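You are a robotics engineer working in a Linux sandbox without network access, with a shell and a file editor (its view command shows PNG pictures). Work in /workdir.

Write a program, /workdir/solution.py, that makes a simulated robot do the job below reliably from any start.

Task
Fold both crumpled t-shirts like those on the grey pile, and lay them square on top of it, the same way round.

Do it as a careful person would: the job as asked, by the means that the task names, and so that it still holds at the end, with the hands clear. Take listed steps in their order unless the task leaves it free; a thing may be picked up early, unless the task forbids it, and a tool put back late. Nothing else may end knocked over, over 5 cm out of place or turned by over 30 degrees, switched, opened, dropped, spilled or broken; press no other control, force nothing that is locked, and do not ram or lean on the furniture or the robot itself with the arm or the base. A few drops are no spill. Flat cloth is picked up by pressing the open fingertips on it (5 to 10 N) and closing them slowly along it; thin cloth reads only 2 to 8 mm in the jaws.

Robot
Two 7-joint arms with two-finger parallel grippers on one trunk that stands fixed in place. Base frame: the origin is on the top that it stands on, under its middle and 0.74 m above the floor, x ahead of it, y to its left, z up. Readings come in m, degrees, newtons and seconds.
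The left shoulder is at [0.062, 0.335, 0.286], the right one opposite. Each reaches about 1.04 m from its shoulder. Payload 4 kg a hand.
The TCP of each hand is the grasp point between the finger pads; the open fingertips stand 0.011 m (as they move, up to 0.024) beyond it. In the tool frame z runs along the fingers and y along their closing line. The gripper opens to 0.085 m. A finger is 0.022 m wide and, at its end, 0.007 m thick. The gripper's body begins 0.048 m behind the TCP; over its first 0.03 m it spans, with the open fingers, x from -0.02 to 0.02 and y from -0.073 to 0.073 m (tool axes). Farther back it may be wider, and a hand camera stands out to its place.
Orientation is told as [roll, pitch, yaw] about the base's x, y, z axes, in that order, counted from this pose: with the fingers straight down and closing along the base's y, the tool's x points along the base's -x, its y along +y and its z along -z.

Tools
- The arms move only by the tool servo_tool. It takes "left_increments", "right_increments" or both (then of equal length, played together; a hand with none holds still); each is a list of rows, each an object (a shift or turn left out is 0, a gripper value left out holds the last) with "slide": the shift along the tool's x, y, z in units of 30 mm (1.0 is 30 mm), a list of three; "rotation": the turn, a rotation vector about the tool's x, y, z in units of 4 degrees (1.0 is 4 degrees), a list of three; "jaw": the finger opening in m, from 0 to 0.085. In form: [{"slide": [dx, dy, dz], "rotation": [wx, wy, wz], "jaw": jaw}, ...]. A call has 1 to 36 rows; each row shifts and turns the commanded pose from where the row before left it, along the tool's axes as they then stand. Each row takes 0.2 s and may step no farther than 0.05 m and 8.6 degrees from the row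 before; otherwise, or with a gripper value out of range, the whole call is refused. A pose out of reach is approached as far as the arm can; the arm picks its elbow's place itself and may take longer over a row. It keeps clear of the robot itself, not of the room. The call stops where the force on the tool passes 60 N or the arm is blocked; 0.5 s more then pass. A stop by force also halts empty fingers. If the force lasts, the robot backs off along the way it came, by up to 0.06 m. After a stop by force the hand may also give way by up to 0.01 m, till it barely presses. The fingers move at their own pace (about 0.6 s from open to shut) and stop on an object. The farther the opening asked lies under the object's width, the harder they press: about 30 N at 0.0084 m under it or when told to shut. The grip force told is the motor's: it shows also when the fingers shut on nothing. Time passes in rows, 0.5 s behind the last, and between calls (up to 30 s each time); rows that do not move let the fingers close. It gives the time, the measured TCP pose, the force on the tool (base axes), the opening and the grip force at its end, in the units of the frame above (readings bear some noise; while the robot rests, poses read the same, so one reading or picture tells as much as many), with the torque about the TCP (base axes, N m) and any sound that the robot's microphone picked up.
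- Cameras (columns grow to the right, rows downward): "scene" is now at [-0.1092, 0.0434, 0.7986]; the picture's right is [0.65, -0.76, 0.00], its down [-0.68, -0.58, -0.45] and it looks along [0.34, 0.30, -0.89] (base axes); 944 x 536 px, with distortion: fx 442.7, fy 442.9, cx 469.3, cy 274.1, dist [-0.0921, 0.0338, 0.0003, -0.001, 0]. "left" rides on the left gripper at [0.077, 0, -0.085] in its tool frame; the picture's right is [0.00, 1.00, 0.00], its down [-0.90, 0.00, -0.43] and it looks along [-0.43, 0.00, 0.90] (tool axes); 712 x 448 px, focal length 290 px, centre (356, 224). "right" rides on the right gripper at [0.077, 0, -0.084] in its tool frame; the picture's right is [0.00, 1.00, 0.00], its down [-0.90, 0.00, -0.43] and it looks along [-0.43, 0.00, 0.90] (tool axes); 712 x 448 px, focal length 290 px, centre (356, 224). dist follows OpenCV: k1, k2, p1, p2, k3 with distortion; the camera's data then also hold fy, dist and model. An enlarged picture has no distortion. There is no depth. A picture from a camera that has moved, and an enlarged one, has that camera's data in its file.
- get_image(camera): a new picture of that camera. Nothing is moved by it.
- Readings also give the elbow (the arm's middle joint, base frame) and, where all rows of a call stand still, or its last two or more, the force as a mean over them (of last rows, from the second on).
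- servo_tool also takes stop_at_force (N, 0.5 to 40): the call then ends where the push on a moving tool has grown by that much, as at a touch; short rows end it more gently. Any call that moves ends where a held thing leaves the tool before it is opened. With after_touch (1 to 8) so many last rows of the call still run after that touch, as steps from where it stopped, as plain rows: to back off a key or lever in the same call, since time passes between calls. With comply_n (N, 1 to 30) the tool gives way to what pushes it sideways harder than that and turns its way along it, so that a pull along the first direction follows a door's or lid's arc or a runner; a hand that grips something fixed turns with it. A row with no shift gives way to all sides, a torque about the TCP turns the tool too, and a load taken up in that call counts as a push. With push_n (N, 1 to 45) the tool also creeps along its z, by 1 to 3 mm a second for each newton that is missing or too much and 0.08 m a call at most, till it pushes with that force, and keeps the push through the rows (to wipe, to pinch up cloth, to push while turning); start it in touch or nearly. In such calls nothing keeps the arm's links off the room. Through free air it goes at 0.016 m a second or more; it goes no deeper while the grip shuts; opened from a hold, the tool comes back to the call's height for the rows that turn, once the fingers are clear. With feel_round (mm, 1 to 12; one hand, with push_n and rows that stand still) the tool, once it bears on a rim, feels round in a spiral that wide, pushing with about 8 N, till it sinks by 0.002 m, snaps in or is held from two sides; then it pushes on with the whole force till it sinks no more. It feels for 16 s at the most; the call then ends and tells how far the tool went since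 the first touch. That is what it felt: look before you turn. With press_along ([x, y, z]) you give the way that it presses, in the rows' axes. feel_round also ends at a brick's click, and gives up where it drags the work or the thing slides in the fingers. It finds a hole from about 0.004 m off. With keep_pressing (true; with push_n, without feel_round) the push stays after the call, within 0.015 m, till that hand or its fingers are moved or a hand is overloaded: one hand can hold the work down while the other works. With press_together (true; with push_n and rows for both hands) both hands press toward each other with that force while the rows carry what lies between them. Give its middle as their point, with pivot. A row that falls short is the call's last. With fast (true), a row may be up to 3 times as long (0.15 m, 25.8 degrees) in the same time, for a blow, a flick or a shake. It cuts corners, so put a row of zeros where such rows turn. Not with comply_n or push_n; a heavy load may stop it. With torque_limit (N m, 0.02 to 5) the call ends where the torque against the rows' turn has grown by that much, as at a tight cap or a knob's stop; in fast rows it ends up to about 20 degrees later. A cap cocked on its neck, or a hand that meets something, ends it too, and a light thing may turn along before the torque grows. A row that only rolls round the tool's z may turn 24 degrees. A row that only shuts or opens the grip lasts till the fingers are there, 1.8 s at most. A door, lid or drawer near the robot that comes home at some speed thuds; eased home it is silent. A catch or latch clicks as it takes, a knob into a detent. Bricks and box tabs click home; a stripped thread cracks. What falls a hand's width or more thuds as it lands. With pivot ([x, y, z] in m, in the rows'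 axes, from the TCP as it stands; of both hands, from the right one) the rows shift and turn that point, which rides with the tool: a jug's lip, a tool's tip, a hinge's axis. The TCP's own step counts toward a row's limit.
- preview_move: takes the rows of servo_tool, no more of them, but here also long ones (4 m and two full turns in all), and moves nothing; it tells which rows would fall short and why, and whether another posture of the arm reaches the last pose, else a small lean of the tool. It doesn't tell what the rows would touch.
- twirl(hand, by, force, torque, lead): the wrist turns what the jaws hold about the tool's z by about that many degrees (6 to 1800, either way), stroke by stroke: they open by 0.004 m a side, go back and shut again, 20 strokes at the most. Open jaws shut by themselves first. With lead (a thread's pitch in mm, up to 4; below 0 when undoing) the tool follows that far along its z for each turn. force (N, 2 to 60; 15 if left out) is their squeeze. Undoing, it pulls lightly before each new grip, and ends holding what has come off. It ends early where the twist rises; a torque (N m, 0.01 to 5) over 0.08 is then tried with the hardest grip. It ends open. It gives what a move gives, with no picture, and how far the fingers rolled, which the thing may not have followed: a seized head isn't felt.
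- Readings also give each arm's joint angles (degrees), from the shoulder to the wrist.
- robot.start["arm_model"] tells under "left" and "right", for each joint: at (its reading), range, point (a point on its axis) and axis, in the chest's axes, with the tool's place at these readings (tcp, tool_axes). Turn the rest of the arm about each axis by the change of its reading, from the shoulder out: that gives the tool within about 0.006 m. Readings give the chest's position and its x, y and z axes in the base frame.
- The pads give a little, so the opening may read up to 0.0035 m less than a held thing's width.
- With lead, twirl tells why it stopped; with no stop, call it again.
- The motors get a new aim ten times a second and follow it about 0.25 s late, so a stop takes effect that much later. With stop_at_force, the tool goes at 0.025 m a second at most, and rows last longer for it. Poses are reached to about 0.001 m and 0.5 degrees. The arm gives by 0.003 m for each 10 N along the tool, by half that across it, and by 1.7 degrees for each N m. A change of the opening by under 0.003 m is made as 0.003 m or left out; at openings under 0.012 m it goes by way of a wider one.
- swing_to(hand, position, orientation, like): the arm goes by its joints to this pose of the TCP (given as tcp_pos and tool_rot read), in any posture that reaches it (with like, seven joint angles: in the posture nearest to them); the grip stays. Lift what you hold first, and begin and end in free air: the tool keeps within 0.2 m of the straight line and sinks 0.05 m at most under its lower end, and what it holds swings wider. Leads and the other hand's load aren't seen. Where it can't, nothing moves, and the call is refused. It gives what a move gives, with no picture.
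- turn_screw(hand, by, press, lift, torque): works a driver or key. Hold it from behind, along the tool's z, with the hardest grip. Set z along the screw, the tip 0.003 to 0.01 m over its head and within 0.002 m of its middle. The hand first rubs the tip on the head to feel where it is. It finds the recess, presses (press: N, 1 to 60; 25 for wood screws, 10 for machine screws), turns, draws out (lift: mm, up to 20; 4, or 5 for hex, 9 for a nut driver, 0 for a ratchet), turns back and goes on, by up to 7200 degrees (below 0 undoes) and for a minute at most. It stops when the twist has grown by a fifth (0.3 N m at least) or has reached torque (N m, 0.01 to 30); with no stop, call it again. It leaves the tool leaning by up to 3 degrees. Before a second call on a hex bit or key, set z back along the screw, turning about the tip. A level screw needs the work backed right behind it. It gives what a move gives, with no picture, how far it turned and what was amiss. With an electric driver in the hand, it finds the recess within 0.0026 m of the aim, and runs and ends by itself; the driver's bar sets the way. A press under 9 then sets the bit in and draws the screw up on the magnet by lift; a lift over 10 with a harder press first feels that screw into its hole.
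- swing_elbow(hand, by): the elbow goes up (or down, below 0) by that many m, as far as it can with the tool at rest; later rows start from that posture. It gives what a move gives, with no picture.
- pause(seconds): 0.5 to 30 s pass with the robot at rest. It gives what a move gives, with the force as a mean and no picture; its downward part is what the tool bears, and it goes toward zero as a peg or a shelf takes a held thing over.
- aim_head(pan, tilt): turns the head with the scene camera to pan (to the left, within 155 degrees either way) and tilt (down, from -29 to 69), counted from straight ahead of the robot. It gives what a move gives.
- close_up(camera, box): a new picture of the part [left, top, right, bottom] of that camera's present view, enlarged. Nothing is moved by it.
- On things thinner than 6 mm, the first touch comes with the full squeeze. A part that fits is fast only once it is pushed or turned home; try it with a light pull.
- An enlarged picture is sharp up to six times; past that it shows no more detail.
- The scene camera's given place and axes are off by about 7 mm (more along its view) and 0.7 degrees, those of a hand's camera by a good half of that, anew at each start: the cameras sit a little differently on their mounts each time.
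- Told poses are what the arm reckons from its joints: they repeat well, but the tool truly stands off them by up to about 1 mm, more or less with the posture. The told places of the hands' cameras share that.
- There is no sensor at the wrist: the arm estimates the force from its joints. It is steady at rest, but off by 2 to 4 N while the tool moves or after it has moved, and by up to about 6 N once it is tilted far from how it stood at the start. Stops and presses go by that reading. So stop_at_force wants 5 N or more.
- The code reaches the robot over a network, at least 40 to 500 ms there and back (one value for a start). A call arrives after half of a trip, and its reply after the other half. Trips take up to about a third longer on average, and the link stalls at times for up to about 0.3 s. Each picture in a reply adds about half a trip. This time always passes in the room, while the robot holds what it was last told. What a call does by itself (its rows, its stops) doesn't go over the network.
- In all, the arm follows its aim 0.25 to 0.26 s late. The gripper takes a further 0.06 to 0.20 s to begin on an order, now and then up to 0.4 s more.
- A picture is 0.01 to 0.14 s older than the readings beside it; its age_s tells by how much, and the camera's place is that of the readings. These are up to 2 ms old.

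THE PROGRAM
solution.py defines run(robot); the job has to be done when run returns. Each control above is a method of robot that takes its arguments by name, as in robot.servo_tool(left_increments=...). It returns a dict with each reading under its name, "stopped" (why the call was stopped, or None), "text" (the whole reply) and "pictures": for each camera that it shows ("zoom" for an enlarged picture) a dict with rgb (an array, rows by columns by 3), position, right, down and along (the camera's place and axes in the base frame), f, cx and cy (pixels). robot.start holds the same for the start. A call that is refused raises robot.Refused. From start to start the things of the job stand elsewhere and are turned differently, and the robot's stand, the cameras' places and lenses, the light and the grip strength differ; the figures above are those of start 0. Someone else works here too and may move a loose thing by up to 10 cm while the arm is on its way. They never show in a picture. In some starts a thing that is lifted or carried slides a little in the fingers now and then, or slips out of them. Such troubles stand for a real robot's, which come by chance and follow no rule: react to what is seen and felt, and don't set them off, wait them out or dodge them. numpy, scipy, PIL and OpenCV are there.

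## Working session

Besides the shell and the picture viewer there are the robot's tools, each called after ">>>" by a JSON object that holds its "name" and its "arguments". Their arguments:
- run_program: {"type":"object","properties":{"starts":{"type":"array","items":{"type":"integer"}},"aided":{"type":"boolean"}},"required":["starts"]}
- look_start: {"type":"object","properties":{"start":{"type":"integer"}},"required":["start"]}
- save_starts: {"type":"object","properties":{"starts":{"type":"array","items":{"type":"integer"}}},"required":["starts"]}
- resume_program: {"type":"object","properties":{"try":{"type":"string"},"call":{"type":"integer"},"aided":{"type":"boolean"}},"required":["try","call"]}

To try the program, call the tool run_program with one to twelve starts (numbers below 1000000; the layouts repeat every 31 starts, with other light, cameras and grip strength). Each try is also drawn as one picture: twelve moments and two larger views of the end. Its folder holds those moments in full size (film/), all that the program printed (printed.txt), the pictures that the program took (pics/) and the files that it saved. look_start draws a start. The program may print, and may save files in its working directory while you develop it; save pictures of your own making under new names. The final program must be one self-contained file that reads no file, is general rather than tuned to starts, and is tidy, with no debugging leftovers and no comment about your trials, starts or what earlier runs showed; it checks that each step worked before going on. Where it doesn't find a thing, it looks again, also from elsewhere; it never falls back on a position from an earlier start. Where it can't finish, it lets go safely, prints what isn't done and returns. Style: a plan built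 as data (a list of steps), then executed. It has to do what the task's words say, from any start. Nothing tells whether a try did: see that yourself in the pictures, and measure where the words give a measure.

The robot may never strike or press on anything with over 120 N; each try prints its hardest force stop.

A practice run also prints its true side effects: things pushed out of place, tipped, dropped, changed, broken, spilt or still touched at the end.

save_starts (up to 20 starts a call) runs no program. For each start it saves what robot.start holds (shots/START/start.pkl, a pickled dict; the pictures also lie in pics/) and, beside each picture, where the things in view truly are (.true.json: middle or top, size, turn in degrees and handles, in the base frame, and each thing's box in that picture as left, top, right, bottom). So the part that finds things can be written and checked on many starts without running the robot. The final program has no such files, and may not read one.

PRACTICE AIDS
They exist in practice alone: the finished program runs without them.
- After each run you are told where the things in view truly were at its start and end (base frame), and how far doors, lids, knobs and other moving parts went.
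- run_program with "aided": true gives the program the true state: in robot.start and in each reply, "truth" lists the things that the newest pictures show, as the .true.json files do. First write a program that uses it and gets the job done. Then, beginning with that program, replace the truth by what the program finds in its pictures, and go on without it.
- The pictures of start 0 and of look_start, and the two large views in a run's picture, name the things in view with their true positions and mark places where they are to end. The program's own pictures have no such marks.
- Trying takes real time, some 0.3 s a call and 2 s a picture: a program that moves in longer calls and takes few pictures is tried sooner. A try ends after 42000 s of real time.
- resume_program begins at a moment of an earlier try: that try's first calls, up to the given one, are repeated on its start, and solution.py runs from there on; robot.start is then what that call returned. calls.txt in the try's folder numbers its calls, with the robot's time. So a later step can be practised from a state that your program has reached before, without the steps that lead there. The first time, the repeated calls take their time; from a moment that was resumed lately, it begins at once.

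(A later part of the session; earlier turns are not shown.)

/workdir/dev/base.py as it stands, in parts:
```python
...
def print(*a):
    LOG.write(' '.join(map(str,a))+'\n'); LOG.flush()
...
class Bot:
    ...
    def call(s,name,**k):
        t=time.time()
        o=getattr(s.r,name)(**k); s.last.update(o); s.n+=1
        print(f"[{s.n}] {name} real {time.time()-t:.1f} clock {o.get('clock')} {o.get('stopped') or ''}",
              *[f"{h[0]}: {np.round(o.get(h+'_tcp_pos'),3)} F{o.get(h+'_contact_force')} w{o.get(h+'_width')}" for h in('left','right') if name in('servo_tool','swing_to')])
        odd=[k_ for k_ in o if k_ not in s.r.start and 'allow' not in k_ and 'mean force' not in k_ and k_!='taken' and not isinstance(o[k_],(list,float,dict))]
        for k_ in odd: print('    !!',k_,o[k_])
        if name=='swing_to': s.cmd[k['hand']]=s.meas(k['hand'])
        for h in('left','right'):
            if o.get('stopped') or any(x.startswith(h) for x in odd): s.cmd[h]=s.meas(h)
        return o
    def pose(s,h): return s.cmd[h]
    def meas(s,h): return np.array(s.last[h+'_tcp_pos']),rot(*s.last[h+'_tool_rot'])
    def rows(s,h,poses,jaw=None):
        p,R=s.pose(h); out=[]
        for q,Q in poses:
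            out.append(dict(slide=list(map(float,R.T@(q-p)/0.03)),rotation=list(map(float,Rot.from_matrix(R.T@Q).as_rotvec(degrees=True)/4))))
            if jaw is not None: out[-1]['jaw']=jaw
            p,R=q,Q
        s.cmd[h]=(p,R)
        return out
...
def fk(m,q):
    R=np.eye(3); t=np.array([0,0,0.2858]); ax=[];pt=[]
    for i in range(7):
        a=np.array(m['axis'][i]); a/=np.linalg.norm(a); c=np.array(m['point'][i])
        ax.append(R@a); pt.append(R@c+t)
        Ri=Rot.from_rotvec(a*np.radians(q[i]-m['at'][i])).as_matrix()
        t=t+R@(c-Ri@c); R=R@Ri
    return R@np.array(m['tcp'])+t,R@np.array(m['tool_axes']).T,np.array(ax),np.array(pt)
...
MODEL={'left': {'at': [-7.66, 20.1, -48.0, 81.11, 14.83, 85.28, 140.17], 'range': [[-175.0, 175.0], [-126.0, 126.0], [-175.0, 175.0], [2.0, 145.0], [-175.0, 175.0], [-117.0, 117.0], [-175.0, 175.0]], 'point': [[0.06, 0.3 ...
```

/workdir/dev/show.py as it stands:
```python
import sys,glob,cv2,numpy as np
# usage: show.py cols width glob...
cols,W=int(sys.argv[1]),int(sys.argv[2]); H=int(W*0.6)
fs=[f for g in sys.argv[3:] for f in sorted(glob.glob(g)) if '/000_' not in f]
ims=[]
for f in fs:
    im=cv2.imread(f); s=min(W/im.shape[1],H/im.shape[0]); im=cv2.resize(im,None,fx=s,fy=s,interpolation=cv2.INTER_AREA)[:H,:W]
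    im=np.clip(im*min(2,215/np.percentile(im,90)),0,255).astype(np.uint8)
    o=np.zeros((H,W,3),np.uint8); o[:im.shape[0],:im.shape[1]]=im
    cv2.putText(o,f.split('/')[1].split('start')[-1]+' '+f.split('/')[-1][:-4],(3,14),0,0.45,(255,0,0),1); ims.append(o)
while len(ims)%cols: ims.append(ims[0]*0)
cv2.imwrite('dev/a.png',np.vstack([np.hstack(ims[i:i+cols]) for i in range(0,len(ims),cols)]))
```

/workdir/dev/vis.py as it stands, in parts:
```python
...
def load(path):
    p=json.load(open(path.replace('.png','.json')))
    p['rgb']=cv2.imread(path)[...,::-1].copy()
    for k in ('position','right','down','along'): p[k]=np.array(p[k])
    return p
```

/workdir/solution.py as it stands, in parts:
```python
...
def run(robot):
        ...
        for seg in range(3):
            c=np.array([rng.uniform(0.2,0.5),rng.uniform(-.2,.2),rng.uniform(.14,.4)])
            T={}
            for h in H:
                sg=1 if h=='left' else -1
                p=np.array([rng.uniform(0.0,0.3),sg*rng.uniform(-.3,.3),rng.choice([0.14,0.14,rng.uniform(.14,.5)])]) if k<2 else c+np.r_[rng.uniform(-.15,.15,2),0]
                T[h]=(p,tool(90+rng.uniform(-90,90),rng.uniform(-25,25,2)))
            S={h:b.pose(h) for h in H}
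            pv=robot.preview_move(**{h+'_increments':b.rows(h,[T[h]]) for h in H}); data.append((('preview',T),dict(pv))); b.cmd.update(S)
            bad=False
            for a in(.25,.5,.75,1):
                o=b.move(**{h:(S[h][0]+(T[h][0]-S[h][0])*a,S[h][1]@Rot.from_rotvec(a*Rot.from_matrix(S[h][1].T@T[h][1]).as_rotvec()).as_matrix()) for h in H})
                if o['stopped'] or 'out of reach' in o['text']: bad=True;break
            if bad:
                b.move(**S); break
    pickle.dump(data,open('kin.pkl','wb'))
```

```bash
cd /workdir; grep refused runs/009_start*/log.txt | cut -c1-250 | sort | uniq -c | head -5; cat > dev/k1.py <<'E'
import pickle,re,collections,numpy as np
C=collections.Counter(); ex={}
for s in(23,54,85):
    D=pickle.load(open(f'runs/009_start{s}/kin.pkl','rb'))
    for tag,o in D:
        if tag[0]=='preview':
            t='PV '+re.sub(r'[-0-9.]+','#',o['text'])[:150]; C[t]+=1; ex[t]=o
        for k,v in o.items():
            if 'reach' in k and tag[0]!='preview': C[re.sub(r'[-0-9.]+','#',k+str(v))]+=1
for k,v in C.most_common(22): print(v,repr(k))
for k in list(ex)[:3]: print({a:b for a,b in ex[k].items() if a!='text'})
D=pickle.load(open(f'runs/009_start54/kin.pkl','rb'))
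for tag,o in D[:42]:
    if tag[0] in('servo_tool','swing_to'):
        h='left' if 'left_increments' in tag[1] or tag[1].get('hand')=='left' else 'right'
        print(tag[0][:2],h[0],o['clock'],len(tag[1].get(h+'_increments',[])),np.round(o[h+'_tcp_pos'],2),np.round(o[h+'_joint angles']).astype(int),'reach' in o['text'])
E
python3 dev/k1.py; python3 dev/show.py 2 712 'runs/009_start23/pics/*left.png'
```

```text
      4 runs/009_start23/log.txt:refused it found no way there; nothing moved
      2 runs/009_start85/log.txt:refused it found no way there; nothing moved
44 'right hand out of reach, approached as far as the arm canrow # (row #: joint #, # at its end (# is at the shoulder); short by # m and # degrees)'
40 'PV every row is in reach'
26 "right hand out of reach, approached as far as the arm canrow # (row #: the arm would meet the robot's body; short by # m and # degrees)"
25 "left hand out of reach, approached as far as the arm canrow # (row #: the arm would meet the robot's body; short by # m and # degrees)"
20 'left hand out of reach, approached as far as the arm canrow # (row #: the arm would meet the other arm; short by # m and # degrees)'
19 "PV left hand would fall short: row # (row #: the arm would meet the robot's body; short by # m and # degrees; another posture of the arm reaches the last"
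18 'PV right hand would fall short: row # (row #: joint #, # at its end (# is at the shoulder); short by # m and # degrees; another posture of the arm reache'
18 'left hand out of reach, approached as far as the arm canrow # (row #: joint #, # at its end (# is at the shoulder); short by # m and # degrees)'
16 'PV left hand would fall short: row # (row #: the arm would meet the other arm; short by # m and # degrees; another posture of the arm reaches the last po'
14 'PV right hand would fall short: row # (row #: joint #, # at its end (# is at the shoulder); short by # m and # degrees; no clear posture reaches the last'
14 "PV right hand would fall short: row # (row #: the arm would meet the robot's body; short by # m and # degrees; no clear posture reaches the last pose fro"
14 'PV left hand would fall short: row # (row #: joint #, # at its end (# is at the shoulder); short by # m and # degrees; another posture of the arm reaches'
12 "PV left hand would fall short: row # (row #: the arm would meet the robot's body; short by # m and # degrees; no clear posture reaches the last pose from"
11 "PV right hand would fall short: row # (row #: the arm would meet the robot's body; short by # m and # degrees; another posture of the arm reaches the las"
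8 'PV left hand would fall short: row # (row #: the arm would meet the other arm; short by # m and # degrees; no clear posture reaches the last pose from he'
7 'right hand out of reach, approached as far as the arm canrow # (row #: the arm would meet the other arm; short by # m and # degrees)'
6 'PV left hand would fall short: row # (row #: joint #, # at its end (# is at the shoulder); short by # m and # degrees; no clear posture reaches the last '
5 'left hand out of reach, approached as far as the arm canrow # (row #: joint # at its end (# is at the shoulder); short by # m and # degrees)'
4 'PV left hand would fall short: row # (row #: joint # at its end (# is at the shoulder); short by # m and # degrees; no clear posture reaches the last pos'
3 'right hand out of reach, approached as far as the arm canrow # (row #: joint # at its end (# is at the shoulder); short by # m and # degrees)'
2 'PV right hand would fall short: row # (row #: joint # at its end (# is at the shoulder); short by # m and # degrees; another posture of the arm reaches t'
2 'right hand out of reach, approached as far as the arm canrow # (row #: joint #, #, # at its end (# is at the shoulder); short by # m and # degrees)'
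{'stopped': None, 'every row is in reach': '', 'pictures': {}}
{'stopped': None, 'right hand would fall short': 'row 1 (row 1: joint 4 at its end (1 is at the shoulder); short by 0.065 m and 6.0 degrees; another posture of the arm reaches the last pose)', 'pictures': {}}
{'stopped': None, 'right hand would fall short': 'row 1 (row 1: joint 6, 7 at its end (1 is at the shoulder); short by 0.162 m and 36.0 degrees; another posture of the arm reaches the last pose)', 'pictures': {}}
sw l 18.5 0 [0.45 0.35 0.3 ] [   3   12    8   94   -2   74 -175] False
sw r 35.1 0 [ 0.45 -0.35  0.3 ] [   2   12    6   94   -1   74 -175] False
se l 37.4 4 [0.36 0.25 0.26] [  87   16   84  112  -10   69 -175] False
se l 38.8 4 [0.27 0.15 0.22] [ 111   35   96  117  -25   74 -175] False
se l 39.8 4 [0.24 0.12 0.21] [ 115   44   97  116  -31   80 -175] True
se l 42.2 8 [0.45 0.35 0.3 ] [  53   31   89   96  -31   84 -141] False
se r 44.9 3 [ 0.36 -0.26  0.27] [ 104   12  107  115  -17   66 -174] False
se r 46.1 3 [ 0.27 -0.16  0.24] [ 116   43  128  128  -41   79 -161] False
se r 48.4 3 [ 0.23 -0.11  0.23] [ 101   74  148  131  -47  116 -143] True
se r 50.9 8 [ 0.45 -0.35  0.3 ] [  52   43  102   96  -42   95 -128] False
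se l 52.1 2 [0.41 0.3  0.31] [  77   25  105  106  -32   79 -135] False
se l 53.1 2 [0.37 0.24 0.32] [  99   27  125  114  -37   79 -125] False
se l 54.4 2 [0.33 0.19 0.33] [ 113   32  139  120  -42   83 -116] False
se l 55.5 2 [0.29 0.13 0.33] [ 124   38  148  125  -48   86 -108] False
se l 57.5 2 [0.27 0.12 0.29] [ 132   43  137  127  -43   74 -134] False
se l 59.1 2 [0.26 0.1  0.24] [ 130   46  118  124  -39   70 -160] False
se l 60.5 2 [0.25 0.09 0.21] [ 128   45  107  122  -35   67 -175] True
se l 62.2 5 [0.29 0.13 0.34] [ 161   26  159  125  -35   65 -130] False
sw l 70.1 0 [0.45 0.35 0.3 ] [   2   12    7   94   -2   74 -175] False
se l 73.4 3 [0.36 0.31 0.31] [  98   14  119  111  -19   75 -166] False
se l 74.6 3 [0.26 0.28 0.31] [ 108   33  150  123  -28   88 -155] False
se l 77.1 3 [0.18 0.24 0.32] [ 132   42  173  129  -22   93 -171] True
se l 79.7 7 [0.45 0.35 0.3 ] [  51   27   83   96  -28   82 -146] False
se r 82.1 4 [ 0.4  -0.22  0.26] [  72   45  102  104  -43   94 -127] False
se r 83.5 4 [ 0.35 -0.08  0.22] [  86   50   96  104  -50   96 -129] False
se r 84.9 4 [0.29 0.05 0.18] [  92   56   86   94  -60   98 -133] False
se r 86.4 4 [0.24 0.19 0.14] [  92   64   75   74  -69  102 -139] False
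se r 88.1 4 [0.23 0.09 0.17] [ 102   59   88   94  -62   99 -154] False
se r 90.2 4 [0.23 0.02 0.19] [ 107   60  100  104  -57  101 -165] True
se r 92.3 7 [0.24 0.19 0.14] [  92   63   73   73  -68  100 -139] False
sw r 97.2 0 [ 0.45 -0.35  0.3 ] [   2   12    7   94   -2   74 -175] False
se r 98.8 3 [ 0.37 -0.28  0.26] [  49   10   44  107   -4   72 -176] False
se r 100.3 3 [ 0.29 -0.2   0.22] [  82   16   65  115  -11   72 -176] FalseTraceback (most recent call last):
  File "/workdir/dev/show.py", line 12, in <module>
    cv2.imwrite('dev/a.png',np.vstack([np.hstack(ims[i:i+cols]) for i in range(0,len(ims),cols)]))
                            ~~~~~~~~~^^^^^^^^^^^^^^^^^^^^^^^^^^^^^^^^^^^^^^^^^^^^^^^^^^^^^^^^^^^^
    return _nx.concatenate(arrs, 0, dtype=dtype, casting=casting)
           ~~~~~~~~~~~~~~~^^^^^^^^^^^^^^^^^^^^^^^^^^^^^^^^^^^^^^^
ValueError: need at least one array to concatenate
```

View /workdir/dev/a.png

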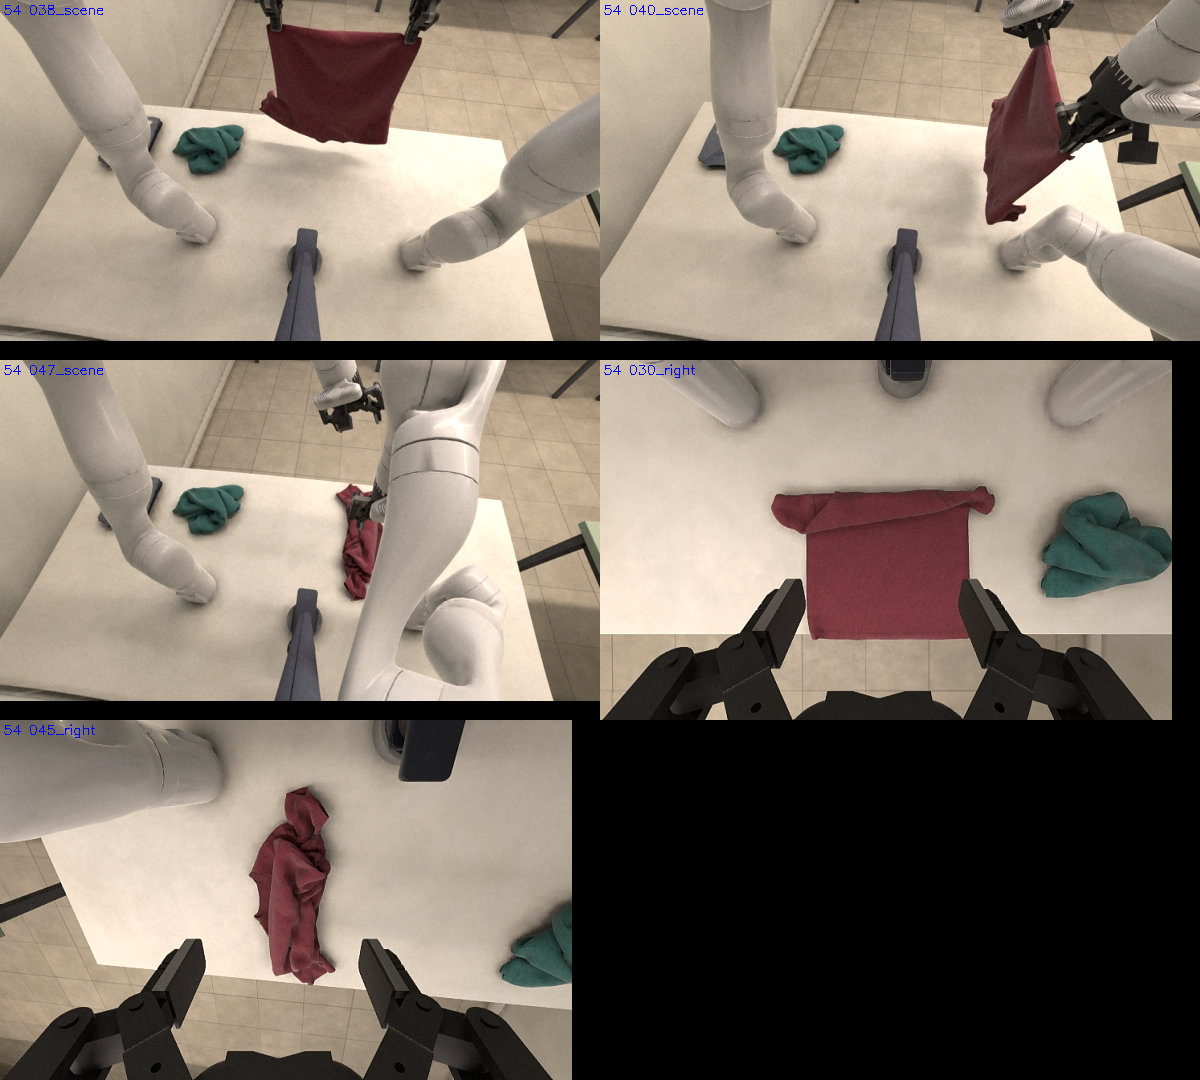

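```bash
cd /workdir; cat > dev/k2.py <<'E'
import os,builtins; os.chdir('/tmp'); exec(open('/workdir/dev/base.py').read()); os.chdir('/workdir'); print=builtins.print
np.set_printoptions(precision=3,suppress=True,linewidth=200)
for h in('left','right'):
    a,A,ax,pt=fk(MODEL[h],np.zeros(7)); print(a,A.ravel()); print(np.c_[ax,pt])
def skel(h,q):
    a,A,ax,pt=fk(MODEL[h],q); P=[pt[1],pt[3],pt[5],a+0.02*A[:,2]]
    t=np.linspace(0,1,21)[:-1,None]
    return np.vstack([P[i]*(1-t)+P[i+1]*t for i in range(3)]),A
t=np.linspace(0,1,41)[:,None]
post=np.array([0,0,0.1])*(1-t)+np.array([-0.11,0,0.82])*t
seen=set(); oth=[]
for s in(23,54,85):
    D=pickle.load(open(f'runs/009_start{s}/kin.pkl','rb'))
    for tag,o in D:
        if tag[0]!='servo_tool': continue
        for k,v in o.items():
            if 'reach' in k and 'meet' in v:
                h=k.split()[0]; S,A=skel(h,o[h+'_joint angles'])
                key=tuple(np.round(S[40]*25))
                if key in seen: continue
                seen.add(key)
                if 'body' in v:
                    d=np.linalg.norm(S[:,None]-post,axis=2); i,j=np.unravel_index(d.argmin(),d.shape)
                    print('body',h[0],i,S[i],round(d.min(),3),'loc',(post[j]-S[i])@A if i>40 else '')
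                else:
                    g='left' if h=='right' else 'right'; S2,A2=skel(g,o[g+'_joint angles'])
                    d=np.linalg.norm(S[:,None]-S2,axis=2); i,j=np.unravel_index(d.argmin(),d.shape)
                    oth.append(('arm',h[0],i,j,round(d.min(),3),(S2[j]-S[i])@A,(S[i]-S2[j])@A2))
for x in oth: print(*x)
E
python3 dev/k2.py
```

```text
[0.06  0.329 1.33 ] [-1. -0.  0.  0. -1.  0.  0.  0.  1.]
[[ 0.     0.    -1.     0.06   0.33   0.158]
 [ 0.     1.     0.     0.06   0.335  0.286]
 [ 0.     0.     1.     0.06   0.342  0.496]
 [ 0.     1.     0.     0.06   0.335  0.707]
 [ 0.    -0.     1.     0.06   0.329  0.915]
 [ 0.     1.    -0.     0.06   0.329  1.021]
 [ 0.     0.     1.     0.06   0.329  1.188]]
[ 0.06  -0.329  1.33 ] [-1.  0.  0. -0. -1.  0.  0.  0.  1.]
[[ 0.     0.     1.     0.06  -0.33   0.158]
 [-0.     1.     0.     0.06  -0.335  0.286]
 [-0.    -0.    -1.     0.06  -0.342  0.496]
 [-0.     1.    -0.     0.06  -0.335  0.707]
 [-0.     0.    -1.     0.06  -0.329  0.915]
 [-0.     1.    -0.     0.06  -0.329  1.021]
 [-0.    -0.    -1.     0.06  -0.329  1.188]]
body r 19 [-0.024  0.005  0.488] 0.036 loc 
body l 20 [-0.058  0.062  0.588] 0.064 loc 
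body l 20 [-0.066  0.21   0.669] 0.212 loc 
body r 20 [ 0.093 -0.089  0.63 ] 0.193 loc 
body l 59 [ 0.026 -0.044  0.135] 0.054 loc [ 0.051  0.014 -0.008]
body r 32 [-0.053 -0.074  0.491] 0.075 loc 
body r 28 [-0.033 -0.045  0.525] 0.055 loc 
body r 28 [-0.047 -0.071  0.539] 0.074 loc 
body r 20 [-0.032 -0.019  0.554] 0.041 loc 
body r 21 [-0.106 -0.106  0.584] 0.111 loc 
body r 59 [ 0.187 -0.261  0.189] 0.328 loc [0.182 0.234 0.14 ]
body l 20 [-0.027  0.015  0.551] 0.045 loc 
body l 21 [-0.058  0.07   0.587] 0.072 loc 
body l 18 [ 0.009 -0.006  0.454] 0.062 loc 
body l 16 [ 0.029 -0.006  0.29 ] 0.058 loc 
body l 18 [-0.001 -0.01   0.441] 0.052 loc 
body r 20 [-0.03  -0.279  0.694] 0.286 loc 
body l 20 [-0.053  0.057  0.586] 0.061 loc 
body r 17 [0.012 0.011 0.383] 0.056 loc 
body l 23 [-0.069  0.081  0.57 ] 0.081 loc 
body l 20 [-0.116  0.106  0.596] 0.113 loc 
body r 19 [-0.029  0.01   0.477] 0.03 loc 
body r 22 [-0.032 -0.036  0.57 ] 0.054 loc 
body r 22 [-0.043 -0.052  0.582] 0.061 loc 
body r 28 [-0.054 -0.05   0.641] 0.058 loc 
body l 26 [-0.047  0.073  0.537] 0.075 loc 
body l 20 [-0.032  0.037  0.574] 0.055 loc 
body r 20 [ 0.    -0.259  0.697] 0.275 loc 
body r 34 [-0.041 -0.045  0.526] 0.051 loc 
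body r 20 [-0.062 -0.065  0.589] 0.066 loc 
body l 23 [-0.043  0.063  0.568] 0.069 loc 
body l 29 [-0.089  0.084  0.447] 0.092 loc 
body l 28 [-0.088  0.089  0.471] 0.094 loc 
body r 20 [-0.015  0.013  0.518] 0.05 loc 
body r 35 [-0.044 -0.012  0.527] 0.025 loc 
body l 20 [0.114 0.059 0.604] 0.198 loc 
body l 23 [-0.045  0.06   0.571] 0.065 loc 
body r 23 [-0.056 -0.069  0.609] 0.073 loc 
body r 28 [-0.077 -0.085  0.623] 0.085 loc 
body l 17 [ 0.013 -0.011  0.384] 0.057 loc 
body l 18 [-0.008 -0.015  0.427] 0.044 loc 
body r 16 [ 0.02  -0.     0.342] 0.056 loc 
body l 16 [ 0.02  -0.004  0.311] 0.052 loc 
body r 20 [-0.029 -0.275  0.694] 0.281 loc 
body l 32 [-0.027  0.027  0.52 ] 0.045 loc 
body l 17 [ 0.008 -0.007  0.396] 0.053 loc 
body r 20 [-0.023 -0.009  0.544] 0.045 loc 
body r 22 [-0.086 -0.089  0.589] 0.09 loc 
arm l 40 14 0.089 [-0.083 -0.011 -0.028] [0.047 0.068 0.032]
arm l 38 20 0.118 [-0.054 -0.104 -0.009] [-0.026  0.115  0.003]
arm l 38 20 0.125 [-0.019 -0.115 -0.046] [-0.01   0.118  0.039]
arm l 22 24 0.161 [-0.032 -0.156  0.022] [-0.067  0.127 -0.074]
arm r 24 22 0.161 [-0.067  0.127 -0.074] [-0.032 -0.156  0.022]
arm l 17 20 0.142 [-0.021 -0.109  0.088] [ 0.06   0.085 -0.096]
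arm l 20 49 0.113 [ 0.028 -0.109  0.002] [0.    0.112 0.006]
arm r 49 20 0.113 [0.    0.112 0.006] [ 0.028 -0.109  0.002]
arm l 20 20 0.162 [ 0.076 -0.132 -0.053] [-0.06   0.145  0.042]
arm l 48 20 0.105 [ 0.023 -0.102  0.001] [-0.007  0.104  0.01 ]
arm r 20 48 0.105 [-0.007  0.104  0.01 ] [ 0.023 -0.102  0.001]
arm l 40 30 0.117 [-0.032 -0.112  0.003] [-0.116  0.008 -0.011]
arm l 19 20 0.133 [ 0.069 -0.086  0.075] [ 0.006  0.105 -0.082]
arm l 18 22 0.126 [ 0.036 -0.109  0.054] [-0.003  0.104 -0.072]
arm l 59 58 0.104 [-0.001 -0.102  0.021] [0.018 0.103 0.002]
arm r 58 59 0.104 [0.018 0.103 0.002] [-0.001 -0.102  0.021]
arm l 59 59 0.105 [ 0.008 -0.103  0.017] [-0.008  0.105 -0.   ]
arm l 32 40 0.103 [-0.013 -0.101 -0.018] [-0.089  0.036 -0.037]
arm r 40 32 0.103 [-0.089  0.036 -0.037] [-0.013 -0.101 -0.018]
arm r 38 40 0.101 [0.001 0.101 0.003] [-0.041 -0.093 -0.005]
arm l 32 44 0.092 [ 0.01  -0.086  0.032] [-0.067  0.064 -0.001]
arm l 20 20 0.158 [ 0.101 -0.121 -0.013] [-0.075  0.138  0.015]
arm l 26 20 0.191 [-0.034 -0.171 -0.077] [-0.077  0.169  0.042]
arm r 12 20 0.113 [-0.053  0.043  0.09 ] [ 0.076 -0.009 -0.083]
arm l 25 20 0.135 [-0.023 -0.132 -0.014] [-0.069  0.116 -0.003]
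```

```bash
cd /workdir; mkdir -p src; cat > src/10_arms.py <<'E'
import itertools
from dataclasses import dataclass, field, replace

import cv2
import numpy as np
from scipy import ndimage, optimize
from scipy.spatial.transform import Rotation

HANDS = ("left", "right")
UP = np.array([0.0, 0.0, 1.0])


class Setback(Exception):
    """A step did not work out; the things have to be looked at again."""


def other(hand):
    return HANDS[1 - HANDS.index(hand)]


def norm(v):
    return np.linalg.norm(v, axis=-1)


def unit(v):
    return np.asarray(v, float) / (norm(v)[..., None] + 1e-12)


def heading(degrees):
    return np.stack([np.cos(np.radians(degrees)), np.sin(np.radians(degrees))], -1)


def bearing(v):
    v = np.asarray(v)
    return np.degrees(np.arctan2(v[..., 1], v[..., 0]))


def wrap(degrees, period=360.0):
    return (degrees + period / 2) % period - period / 2


def left_of(v):
    return np.stack([-v[..., 1], v[..., 0]], -1)


def at(xy, z):
    return np.array([xy[0], xy[1], z])


def excess(x):
    return np.maximum(x, 0.0)


# ------------------------------------------------------------------ arm geometry

FINGERS_DOWN = np.diag([-1.0, 1.0, -1.0])
SHOULDER = {"left": np.array([0.06, 0.33, 0.286]), "right": np.array([0.06, -0.33, 0.286])}
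UPPER_ARM, FOREARM, WRIST_TO_TIP = 0.421, 0.314, 0.333
TCP_TO_TIP = 0.0235  # with the fingers nearly shut

# Balls that wrap the hand (tool axes, from the fingertips), the arm and the head's post.
HAND_BALLS = np.array([[0, 0, -0.012, 0.025], [0, 0, -0.055, 0.045], [0, 0, -0.095, 0.062],
                       [0.077, 0, -0.11, 0.035], [0, 0, -0.145, 0.05], [0, 0, -0.195, 0.075],
                       [0, 0, -0.265, 0.05], [0, 0, -0.333, 0.055]])
ARM_RADII = np.r_[HAND_BALLS[:, 3], 0.05, 0.05, 0.055, 0.075, 0.055, 0.05, 0.05, 0.07, 0.05, 0.05]
POST_BALLS = np.array([[0, 0, 0.03, 0.048], [0.03, 0, 0.1, 0.045], [-0.03, 0, 0.1, 0.05]]
                      + [[0.005 - 0.2 * z, 0, z, 0.035] for z in np.arange(0.17, 0.8, 0.07)]
                      + [[-0.12, 0, 0.82, 0.08]])


def tool_axes(closing, lean):
    """Tool axes for a closing line's bearing and the wrist's lean (a level vector, degrees)."""
    lean = np.asarray(lean, float)
    line = heading(np.broadcast_to(closing, lean.shape[:-1]))
    upright = np.zeros(lean.shape[:-1] + (3, 3))
    upright[..., :2, 0], upright[..., :2, 1], upright[..., 2, 2] = left_of(line), line, -1
    turn = np.concatenate([left_of(lean), np.zeros_like(lean[..., :1])], -1).reshape(-1, 3)
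    return Rotation.from_rotvec(turn, degrees=True).as_matrix().reshape(upright.shape) @ upright


def posture(hand, tip, axes):
    """Elbow-up joint angles, the wrist's distance from the shoulder and the arm's balls."""
    shoulder = SHOULDER[hand]
    wrist = tip - WRIST_TO_TIP * axes[..., 2]
    span = wrist - shoulder
    reach, out = norm(span), unit(span * [1, 1, 0])
    bend = np.arccos(np.clip((reach ** 2 - UPPER_ARM ** 2 - FOREARM ** 2)
                             / (2 * UPPER_ARM * FOREARM), -0.99, 0.99))
    pitch = (np.arctan2(norm(span[..., :2]), span[..., 2])
             - np.arctan2(FOREARM * np.sin(bend), UPPER_ARM + FOREARM * np.cos(bend)))

    def pitched(angle):
        return out * np.sin(angle)[..., None] + UP * np.cos(angle)[..., None]

    elbow = shoulder + UPPER_ARM * pitched(pitch)
    forearm = np.stack([pitched(pitch + bend + np.pi / 2), np.cross(UP, out), pitched(pitch + bend)], -2)
    m = forearm @ (axes * [-1, -1, 1])
    twist = np.arctan2(m[..., 1, 2], m[..., 0, 2])
    roll = np.arctan2(m[..., 1, 0] - m[..., 0, 1], m[..., 0, 0] + m[..., 1, 1]) - twist
    sign = 1 if hand == "left" else -1
    joints = np.degrees(np.stack([-sign * np.arctan2(out[..., 1], out[..., 0]), pitch, 0 * pitch, bend,
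                                  sign * twist, np.arccos(np.clip(m[..., 2, 2], -1, 1)), sign * roll], -1))
    links = ([wrist + (elbow - wrist) * t for t in (0.25, 0.5, 0.75, 1)]
             + [elbow + (shoulder - elbow) * t for t in (0.25, 0.5, 0.75, 1)]
             + [0 * elbow + at(shoulder, z) for z in (0.16, 0.05)])
    balls = np.concatenate([tip[..., None, :] + HAND_BALLS[:, :3] @ np.swapaxes(axes, -1, -2),
                            np.stack(links, -2)], -2)
    return wrap(joints), reach, balls


def gaps(balls, radii, others, other_radii):
    """For each ball, its clearance from the nearest of the others."""
    square = ((balls ** 2).sum(-1)[..., :, None] + (others ** 2).sum(-1)[..., None, :]
              - 2 * balls @ np.swapaxes(others, -1, -2))
    return (np.sqrt(excess(square)) - other_radii).min(-1) - radii


def strain(hand, tip, axes, walls):
    """How near a pose comes to the arm's limits (0 at ease, 1 at the limit), with its posture."""
    joints, reach, balls = posture(hand, tip, axes)
    stands = np.array([[*SHOULDER[h][:2], z, 0.05] for h in HANDS for z in (0.04, 0.12, 0.2, 0.28)])
    fixed = np.vstack([POST_BALLS, stands])
    limits = np.stack([(reach - 0.69) / 0.038, (0.285 - reach) / 0.03, (np.abs(joints[..., 0]) - 150) / 20,
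                       (14 - joints[..., 1]) / 12, (np.abs(joints[..., 4]) - 60) / 60,
                       (joints[..., 5] - 100) / 13], -1)
    parts = [limits, (0.03 - gaps(balls[..., :13, :], ARM_RADII[:13], fixed[:, :3], fixed[:, 3])) / 0.03]
    parts += [(0.05 - (offset - balls[..., :13, :2] @ outward - ARM_RADII[:13])) / 0.04
              for outward, offset in walls]
    return excess(np.concatenate(parts, -1)), joints, balls


@dataclass
class Key:
    """A place that the fingertips pass on their way."""
    tip: np.ndarray
    closing: float             # bearing of the line along which the fingers close
    level: float = 0.0         # how much it matters that both fingertips are at one height
    speed: float = 0.2         # of the move that leads here
    lean: np.ndarray = field(default_factory=lambda: np.zeros(2))
    firm: float = 0.0          # how much it matters that the lean stays as given

    @property
    def axes(self):
        return tool_axes(self.closing, self.lean)

    def moved(self, shift, **changes):
        return replace(self, tip=self.tip + shift, **changes)


def with_midpoints(values, axis=0):
    values = np.moveaxis(np.asarray(values, float), axis, 0)
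    dense = np.repeat(values, 2, 0)
    return np.moveaxis((dense[:-1] + dense[1:]) / 2, 0, axis)


def fit_leans(paths, walls, rounds=12):
    """Leans the hands along their paths so that the arms reach and stay apart.

    Gives the cost, the worst strain and the leaned paths.
    """
    hands = list(paths)
    tips, closing, wanted, level, firm = (
        np.array([[getattr(key, name) for key in paths[h]] for h in hands], float)
        for name in ("tip", "closing", "lean", "level", "firm"))
    steps = norm(np.diff(tips, axis=1))[..., None]

    def residuals(leans):
        dense = with_midpoints(leans, 2)
        strains, arms, rolls = [], [], []
        for i, hand in enumerate(hands):
            axes = tool_axes(with_midpoints(closing[i]), dense[:, i])
            near, joints, balls = strain(hand, with_midpoints(tips[i]) + 0 * axes[..., 0], axes, walls)
            strains += [near, excess(norm(dense[:, i]) - 50)[..., None] / 20]
            arms.append(balls)
            rolls.append(np.abs(np.unwrap(joints[0, :, 6], period=360)).max())
        if len(hands) == 2:
            strains.append(excess(0.04 - gaps(arms[0], ARM_RADII, arms[1], ARM_RADII)) / 0.04)
        strains = np.concatenate(strains, -1)
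        parts = [strains, (leans - wanted) * (1 / 50 + firm[..., None] / 3),
                 (leans * heading(closing)).sum(-1) * level / 5, np.diff(leans, axis=2) / (3 + 200 * steps)]
        return np.hstack([p.reshape(len(leans), -1) for p in parts]), strains[0].max(), np.array(rolls)

    out = tips[..., :2] - np.array([SHOULDER[h][:2] for h in hands])[:, None]
    leans = wanted + unit(out) * np.clip((0.45 - norm(out)) * 100, -30, 30)[..., None] * (firm == 0)[..., None]
    probes = np.vstack([np.zeros(leans.size), 0.2 * np.eye(leans.size)]).reshape((-1,) + leans.shape)
    for _ in range(rounds):
        r = residuals(leans + probes)[0]
        step = -np.linalg.lstsq((r[1:] - r[0]).T / 0.2, r[0], rcond=None)[0].reshape(leans.shape)
        tries = np.array([leans + np.clip(step, -20, 20) * s for s in (0, 0.1, 0.4, 1)])
        costs = (residuals(tries)[0] ** 2).sum(1)
        leans = tries[costs.argmin()]
        if costs.min() > 0.98 * costs[0]:
            break
    r, worst, rolls = residuals(leans[None])
    rolled = excess(rolls - 125) / 35
    fitted = {h: [replace(key, lean=lean) for key, lean in zip(paths[h], leans[i])] for i, h in enumerate(hands)}
    return (r ** 2).sum() + (2 * rolled ** 2 + rolls / 1000).sum(), max(worst, rolled.max()), fitted


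def assign_hands(tracks, walls, hands=HANDS):
    """The best way to share one or two tracks of keys among the hands, each either way round."""
    options = []
    for order in itertools.permutations(hands, len(tracks)):
        for flips in itertools.product((0, 180), repeat=len(tracks)):
            paths = {h: [replace(key, closing=key.closing + flip) for key in track]
                     for h, track, flip in zip(order, tracks, flips)}
            options.append(fit_leans(paths, walls))
    return min(options, key=lambda option: option[0] + 100 * excess(option[1] - 1))


# ------------------------------------------------------------------ moving

ROW_SECONDS, ROW_DEGREES, ROWS_PER_CALL = 0.2, 8.0, 36


class Arms:
    """Moves the hands and keeps their commanded poses and the latest readings."""

    def __init__(self, robot):
        self.robot = robot
        self.readings = dict(robot.start)
        self.aim = {hand: self.measured(hand) for hand in HANDS}

    def call(self, control, **arguments):
        reply = getattr(self.robot, control)(**arguments)
        self.readings.update(reply)
        return reply

    def measured(self, hand):
        axes = Rotation.from_euler("xyz", self.readings[hand + "_tool_rot"], degrees=True).as_matrix()
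        axes = axes @ FINGERS_DOWN
        return self.readings[hand + "_tcp_pos"] + TCP_TO_TIP * axes[:, 2], axes

    def tip(self, hand):
        return self.aim[hand][0]

    def opening(self, hand):
        return self.readings[hand + "_width"]

    def force(self, hand):
        return np.array(self.readings[hand + "_contact_force"])

    @staticmethod
    def rows(start, poses):
        """Rows of increments that lead from a pose through poses (fingertip, axes, opening or None)."""
        (tip, axes), rows = start, []
        for next_tip, next_axes, jaw in poses:
            shift = next_tip - tip - TCP_TO_TIP * (next_axes[:, 2] - axes[:, 2])
            turn = Rotation.from_matrix(axes.T @ next_axes).as_rotvec(degrees=True)
            rows.append({"slide": (axes.T @ shift / 0.03).tolist(), "rotation": (turn / 4).tolist()})
            if jaw is not None:
                rows[-1]["jaw"] = float(jaw)
            tip, axes = next_tip, next_axes
        return rows

    def play(self, poses, **options):
        """Plays one pose a row for each hand given; raises Setback where the arms fall short."""
        for first in range(0, len(next(iter(poses.values()))), ROWS_PER_CALL):
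            part = {h: p[first:first + ROWS_PER_CALL] for h, p in poses.items()}
            reply = self.call("servo_tool", **options,
                              **{h + "_increments": self.rows(self.aim[h], p) for h, p in part.items()})
            if reply["stopped"] or "out of reach" in reply["text"]:
                self.aim.update({h: self.measured(h) for h in part})
                raise Setback(reply["stopped"] or "a pose was out of reach")
            self.aim.update({h: p[-1][:2] for h, p in part.items()})

    def poses_along(self, paths):
        """Cuts the hands' paths of keys into poses a row apart."""
        poses = {hand: [(*self.aim[hand], None)] for hand in paths}
        for keys in zip(*paths.values()):
            legs, count = {}, 1
            for hand, key in zip(paths, keys):
                tip, axes, _ = poses[hand][-1]
                turn = Rotation.from_matrix(axes.T @ key.axes).as_rotvec()
                legs[hand] = tip, axes, key.tip - tip, turn
                length = norm(key.tip - tip) + TCP_TO_TIP * norm(turn)
                count = max(count, length / (key.speed * ROW_SECONDS), np.degrees(norm(turn)) / ROW_DEGREES)
            for hand, (tip, axes, shift, turn) in legs.items():
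                poses[hand] += [(tip + shift * t, axes @ Rotation.from_rotvec(turn * t).as_matrix(), None)
                                for t in np.linspace(0, 1, int(np.ceil(count)) + 1)[1:]]
        return {hand: p[1:] for hand, p in poses.items()}

    def follow(self, paths, **options):
        self.play(self.poses_along(paths), **options)

    def can_follow(self, paths):
        rows = {h + "_increments": self.rows(self.aim[h], [(k.tip, k.axes, None) for k in keys])
                for h, keys in paths.items()}
        return "fall short" not in self.call("preview_move", **rows)["text"]

    def swing(self, hand, tip, axes):
        """Takes an empty hand through free air to a pose, elbow up; tells whether it got there."""
        orientation = Rotation.from_matrix(axes @ FINGERS_DOWN).as_euler("xyz", degrees=True)
        try:
            reply = self.call("swing_to", hand=hand, position=(tip - TCP_TO_TIP * axes[:, 2]).tolist(),
                              orientation=orientation.tolist(), like=posture(hand, tip, axes)[0].tolist())
        except self.robot.Refused:
            return False
        arrived = not reply["stopped"] and norm(self.measured(hand)[0] - tip) < 0.004
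        self.aim[hand] = (tip, axes) if arrived else self.measured(hand)
        return arrived

    def set_jaws(self, hands, opening):
        self.play({h: [(*self.aim[h], opening)] for h in hands})
E
cat > dev/logwrap.py <<'E'


# ---- development logging
import time as _time, builtins as _b, pickle as _pickle, traceback as _tb
_LOG = open('log.txt', 'w')
np.set_printoptions(precision=3, suppress=True, linewidth=200)
def log(*a):
    _LOG.write(' '.join(map(str, a)) + '\n'); _LOG.flush()
_call0 = Arms.call
_N = [0]
_T0 = _time.time()
def _call(self, control, **k):
    t = _time.time()
    try:
        o = _call0(self, control, **k)
    except self.robot.Refused as e:
        log('   REFUSED', control, e, {a: np.round(b, 2) for a, b in k.items() if a in ('position', 'like')}); raise
    _N[0] += 1
    hs = [h for h in HANDS if h + '_increments' in k or k.get('hand') == h] if control != 'preview_move' else []
    log(f"[{_N[0]}] {control[:7]} r{_time.time()-t:.0f}/{_time.time()-_T0:.0f} t{o.get('clock')} {o.get('stopped') or ''}",
        *[f"{h[0]}{len(k.get(h+'_increments', []))}: {self.measured(h)[0]} F{np.round(o[h+'_contact_force']).astype(int)} w{o[h+'_width']} q{np.round(o[h+'_joint angles']).astype(int)}" for h in hs])
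    for a, b in o.items():
        if 'reach,' in a or 'fall short' in a or 'sound' in a: log('    !!', a, b)
    if control in ('get_image', 'close_up'):
        for t_ in o.get('truth', []):
            if 'own_corners' in t_: log('      T', t_['name'][:4], t_['own_corners'], t_['neck'], t_['lies_open'], t_['top_z'])
    return o
Arms.call = _call
E
cat > dev/xlib.py <<'E'

class X:
    def __init__(s, robot):
        if 'left_tcp_pos' not in robot.start: robot.start.update(robot.pause(seconds=0.5))
        s.a = Arms(robot); s.walls = []
    def park(s, h):
        az = 10 if h == 'left' else -10
        s.a.swing(h, at(SHOULDER[h][:2] + 0.42 * heading(az), 0.3), tool_axes(az - 90, np.zeros(2)))
    def look(s, h, xy, name='red', height=0.45, zoom=True):
        s.park(other(h))
        out = unit(np.array(xy) - SHOULDER[h][:2]); R = tool_axes(bearing(out) - 90, -out * 12)
        s.a.swing(h, at(xy, height) - R @ [0.077, 0, -0.108], R)
        o = s.a.call('close_up', camera=h, box=[118, 0, 594, 300]) if zoom else s.a.call('get_image', camera=h)
        o = s.a.call('get_image', camera='scene')
        return next((t for t in o.get('truth', []) if name in t['name']), None)
    def start(s, tracks, w, hands=HANDS):
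        cost, worst, P = assign_hands(tracks, s.walls, hands)
        log('plan', round(cost, 1), round(worst, 2), {h: [(round(k.closing), *np.round(k.lean).astype(int).tolist()) for k in P[h]] for h in P})
        for h in HANDS: s.park(h)
        s.a.set_jaws(list(P), w)
        for h in P: s.a.swing(h, P[h][0].tip + 0.1 * UP, P[h][0].axes)
        s.a.can_follow(P)
        return P
    def grab(s, P, w, seq=(.75, .5, .3, 0, 0, 0), end=0.0):
        s.a.follow({h: [P[h][0].moved(0.03 * UP)] for h in P})
        rows = [(.015, w), (.006, w), (0, w), (.0002, w)] + [(.0004 + .0002 * i, max(end, w * f)) for i, f in enumerate(seq)]
        s.a.play({h: [(P[h][0].tip + UP * (dz + 0.011 * abs(P[h][0].axes[2, 0])), P[h][0].axes, j) for dz, j in rows] for h in P})
    def drop(s, P, away, w=0.025):
        s.a.play({h: [(P[h][-1].tip + at(np.array(away) * a, dz), P[h][-1].axes, w) for dz, a in ((.0003, 0), (.0006, 0), (.002, 0.5), (.015, 1), (.05, 1), (.09, 1))] for h in P})
    def do(s, tracks, w=0.035, away=(0, 0), hands=HANDS, **k):
        P = s.start(tracks, w, hands); s.grab(P, w, **k); s.a.follow({h: P[h][1:] for h in P}); s.a.call('get_image', camera='scene'); s.drop(P, away)
def K(x, y, z, c, level=0, speed=0.2, **k): return Key(np.array([x, y, z], float), c, level, speed, **k)
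E
cat > dev/e6.py <<'E'
def run(robot):
    x=X(robot)
    tr=[[K(0.497,y,0.001,0,1),K(0.44,y+.025,0.25,0),K(0.51,y+.025,0.43,0),K(0.22,y+.025,0.13,0),K(0.12,y+.025,0.03,0,speed=.12),K(0.10,y+.025,0.01,0,.5,speed=.08)] for y in(0.112,-0.163)]
    x.do(tr,away=(-0.015,0))
    x.look('right',(0.32,0))
E
cat > dev/mk.sh <<'E'
#!/bin/bash
# experiment build
cd /workdir; cat src/10_arms.py dev/logwrap.py dev/xlib.py dev/keytab.py dev/$1.py > solution.py; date
E
chmod +x dev/mk.sh; dev/mk.sh e6; cd /tmp; python3 - <<'E'
exec(open('/workdir/solution.py').read())
import time,builtins
ns={}; exec(open('/workdir/dev/base.py').read(),ns)
for h in HANDS:
    tip=np.array([.4,.1,.1]); R=tool_axes(30,np.array([10,-20.]))
    q=posture(h,tip,R)[0]; a,A,_,_=ns['fk'](ns['MODEL'][h],q); print(q,a+TCP_TO_TIP*A[:,2],abs(A-R).max())
t=time.time()
tr=[[K(0.497,y,0.001,0,1),K(0.44,y+.025,0.25,0),K(0.51,y+.025,0.43,0),K(0.22,y+.025,0.13,0),K(0.12,y+.025,0.03,0,speed=.12),K(0.10,y+.025,0.01,0,.5,speed=.08)] for y in(0.112,-0.163)]
c,w,P=assign_hands(tr,[]); print(c,w,time.time()-t,{h:[(k.closing,k.lean) for k in P[h]] for h in P})
E
```

```text
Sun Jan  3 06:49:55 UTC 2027
[  40.877   41.309    0.      86.914    8.789   72.771 -165.042] [0.399 0.099 0.099] 8.522900280427681e-05
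[ 38.604  39.514   0.     90.723 -29.609  48.856 100.95 ] [0.399 0.101 0.099] 0.00011167099906269837
4.705355496499288 0.6990617529066068 0.5945546627044678 {'left': [(180, array([-0.017,  0.131])), (180, array([-2.093,  0.286])), (180, array([-4.762,  0.575])), (180, array([10.509, -3.475])), (180, array([ 9.076, -9.693])), (180, array([  7.705, -10.928]))], 'right': [(0, array([-0.017, -0.131])), (0, array([-2.081, -0.286])), (0, array([-4.735, -0.574])), (0, array([10.736,  3.436])), (0, array([9.359, 9.764])), (0, array([ 7.897, 11.035]))]}
```

>>> {"name": "resume_program", "arguments": {"try": "runs/007_start54", "call": 22, "aided": true}}

```text
start 54: the program ran to its end; ended at 113 s after 15 calls; force stops 0; side effects: none; picture: runs/010_start54/film.png
truly, at the start (base frame, m): red t-shirt middle [0.291, -0.217, 0.026], its own corners (two of the hem, then the upper outer ends) [[0.273, -0.212, 0.001], [0.313, -0.265, 0.001], [0.34, -0.299, 0.005], [0.216, -0.152, 0.001]], the middle of its top edge [0.305, -0.331, 0.001], 24% lying open; teal t-shirt middle [0.348, 0.378, 0.026], its own corners (two of the hem, then the upper outer ends) [[0.366, 0.37, 0.001], [0.335, 0.429, 0.001], [0.315, 0.467, 0.005], [0.411, 0.301, 0.001]], the middle of its top edge [0.354, 0.493, 0.001], 24% lying open
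truly, at the end (base frame, m): red t-shirt middle [0.275, -0.009, 0.005], its own corners (two of the hem, then the upper outer ends) [[0.118, 0.16, 0.013], [0.12, -0.156, 0.018], [0.376, -0.229, 0.007], [0.356, 0.2, 0.001]], the middle of its top edge [0.467, -0.017, 0.002], 87% lying open; teal t-shirt middle [0.348, 0.378, 0.026], its own corners (two of the hem, then the upper outer ends) [[0.366, 0.37, 0.001], [0.335, 0.429, 0.001], [0.315, 0.467, 0.005], [0.411, 0.301, 0.001]], the middle of its top edge [0.354, 0.493, 0.001], 24% lying open; folded grey t-shirt middle [0.329, 0.675, 0.031], turned 91.0 degrees; folded grey t-shirt middle [0.329, 0.684, 0.01], turned 89.0 degrees
```

```bash
cd /workdir; d=$(ls -d runs/* | tail -1); cat $d/log.txt | cut -c1-330; ls $d/pics | grep png | tr '\n' ' '; python3 dev/show.py 2 900 $(ls $d/pics/*png | tail -3 | head -2)
```

```text
plan 4.7 0.7 {'left': [(180, 0, 0), (180, -2, 0), (180, -5, 1), (180, 11, -3), (180, 9, -10), (180, 8, -11)], 'right': [(0, 0, 0), (0, -2, 0), (0, -5, -1), (0, 11, 3), (0, 9, 10), (0, 8, 11)]}
[1] swing_t r6/6 t64.3  l0: [0.473 0.402 0.3  ] F[ 1  0 -1] w0.0848 q[-8 15  3 85 -1 79  1]
[2] swing_t r5/11 t71.3  r0: [ 0.474 -0.404  0.3  ] F[0 1 0] w0.0853 q[-9 15  2 86  0 79  1]
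[3] servo_t r1/13 t72.7  l1: [0.473 0.402 0.3  ] F[ 1  0 -1] w0.0352 q[-8 15  3 85 -1 79  1] r1: [ 0.474 -0.403  0.3  ] F[0 1 0] w0.0348 q[-9 15  2 86  0 79  1]
[4] swing_t r4/17 t77.5  l0: [0.498 0.113 0.101] F[ 1 -1  0] w0.0352 q[25 35 -2 93  1 52 63]
[5] swing_t r4/21 t81.8  r0: [ 0.497 -0.163  0.101] F[0 1 1] w0.0348 q[20 33 -1 98  1 49 68]
[6] preview r0/21 tNone 
[7] servo_t r1/22 t83.0  l2: [0.497 0.112 0.031] F[ 0  0 -1] w0.0352 q[25 42 -2 97  2 42 62] r2: [ 0.497 -0.163  0.031] F[0 0 0] w0.0348 q[ 20  40   0 101   0  39  69]
[8] servo_t r146/168 t96.0  l10: [0.497 0.112 0.003] F[-1  0  1] w0.0035 q[25 45 -2 98  2 38 62] r10: [ 0.497 -0.163  0.003] F[0 0 4] w0.0032 q[ 20  43  -1 102   1  35  69]
[9] servo_t r65/233 t103.0  l32: [0.1   0.137 0.011] F[-1 -2  2] w0.004 q[ 66  32  -8 139   0  22  17] r32: [ 0.1   -0.138  0.011] F[0 1 1] w0.0032 q[ 66  32  -7 139  -1  22  18]
[10] get_ima r3/236 tNone 
      T red  [[0.114, 0.16, 0.01], [0.113, -0.149, 0.02], [0.376, -0.229, 0.007], [0.356, 0.2, 0.001]] [0.467, -0.017, 0.002] 0.85 0.03
      T teal [[0.366, 0.37, 0.001], [0.335, 0.429, 0.001], [0.315, 0.467, 0.005], [0.411, 0.301, 0.001]] [0.354, 0.493, 0.001] 0.24 0.073
[11] servo_t r13/249 t105.5  l6: [0.085 0.138 0.101] F[1 0 0] w0.0248 q[ 65  14 -12 135  -3  43  16] r6: [ 0.085 -0.138  0.101] F[0 1 0] w0.0253 q[ 66  15 -10 134  -3  44  17]
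[12] swing_t r4/252 t109.7  l0: [0.474 0.403 0.3  ] F[-1 -2  0] w0.0248 q[-8 15  2 85  0 79  1]
[13] swing_t r3/255 t112.7  r0: [ 0.287 -0.041  0.328] F[0 0 0] w0.0253 q[ 52  -2   1 101   0  68   0]
[14] close_u r1/256 tNone 
      T red  [[0.118, 0.16, 0.013], [0.12, -0.156, 0.018], [0.376, -0.229, 0.007], [0.356, 0.2, 0.001]] [0.467, -0.017, 0.002] 0.87 0.03
      T teal [[0.366, 0.37, 0.001], [0.335, 0.429, 0.001], [0.315, 0.467, 0.005], [0.411, 0.301, 0.001]] [0.354, 0.493, 0.001] 0.24 0.073
[15] get_ima r1/257 tNone 
      T red  [[0.118, 0.16, 0.013], [0.12, -0.156, 0.018], [0.376, -0.229, 0.007], [0.356, 0.2, 0.001]] [0.467, -0.017, 0.002] 0.87 0.03
      T teal [[0.366, 0.37, 0.001], [0.335, 0.429, 0.001], [0.315, 0.467, 0.005], [0.411, 0.301, 0.001]] [0.354, 0.493, 0.001] 0.24 0.073
031_right.png 047_scene.png 052_zoom.png 053_scene.png 
```

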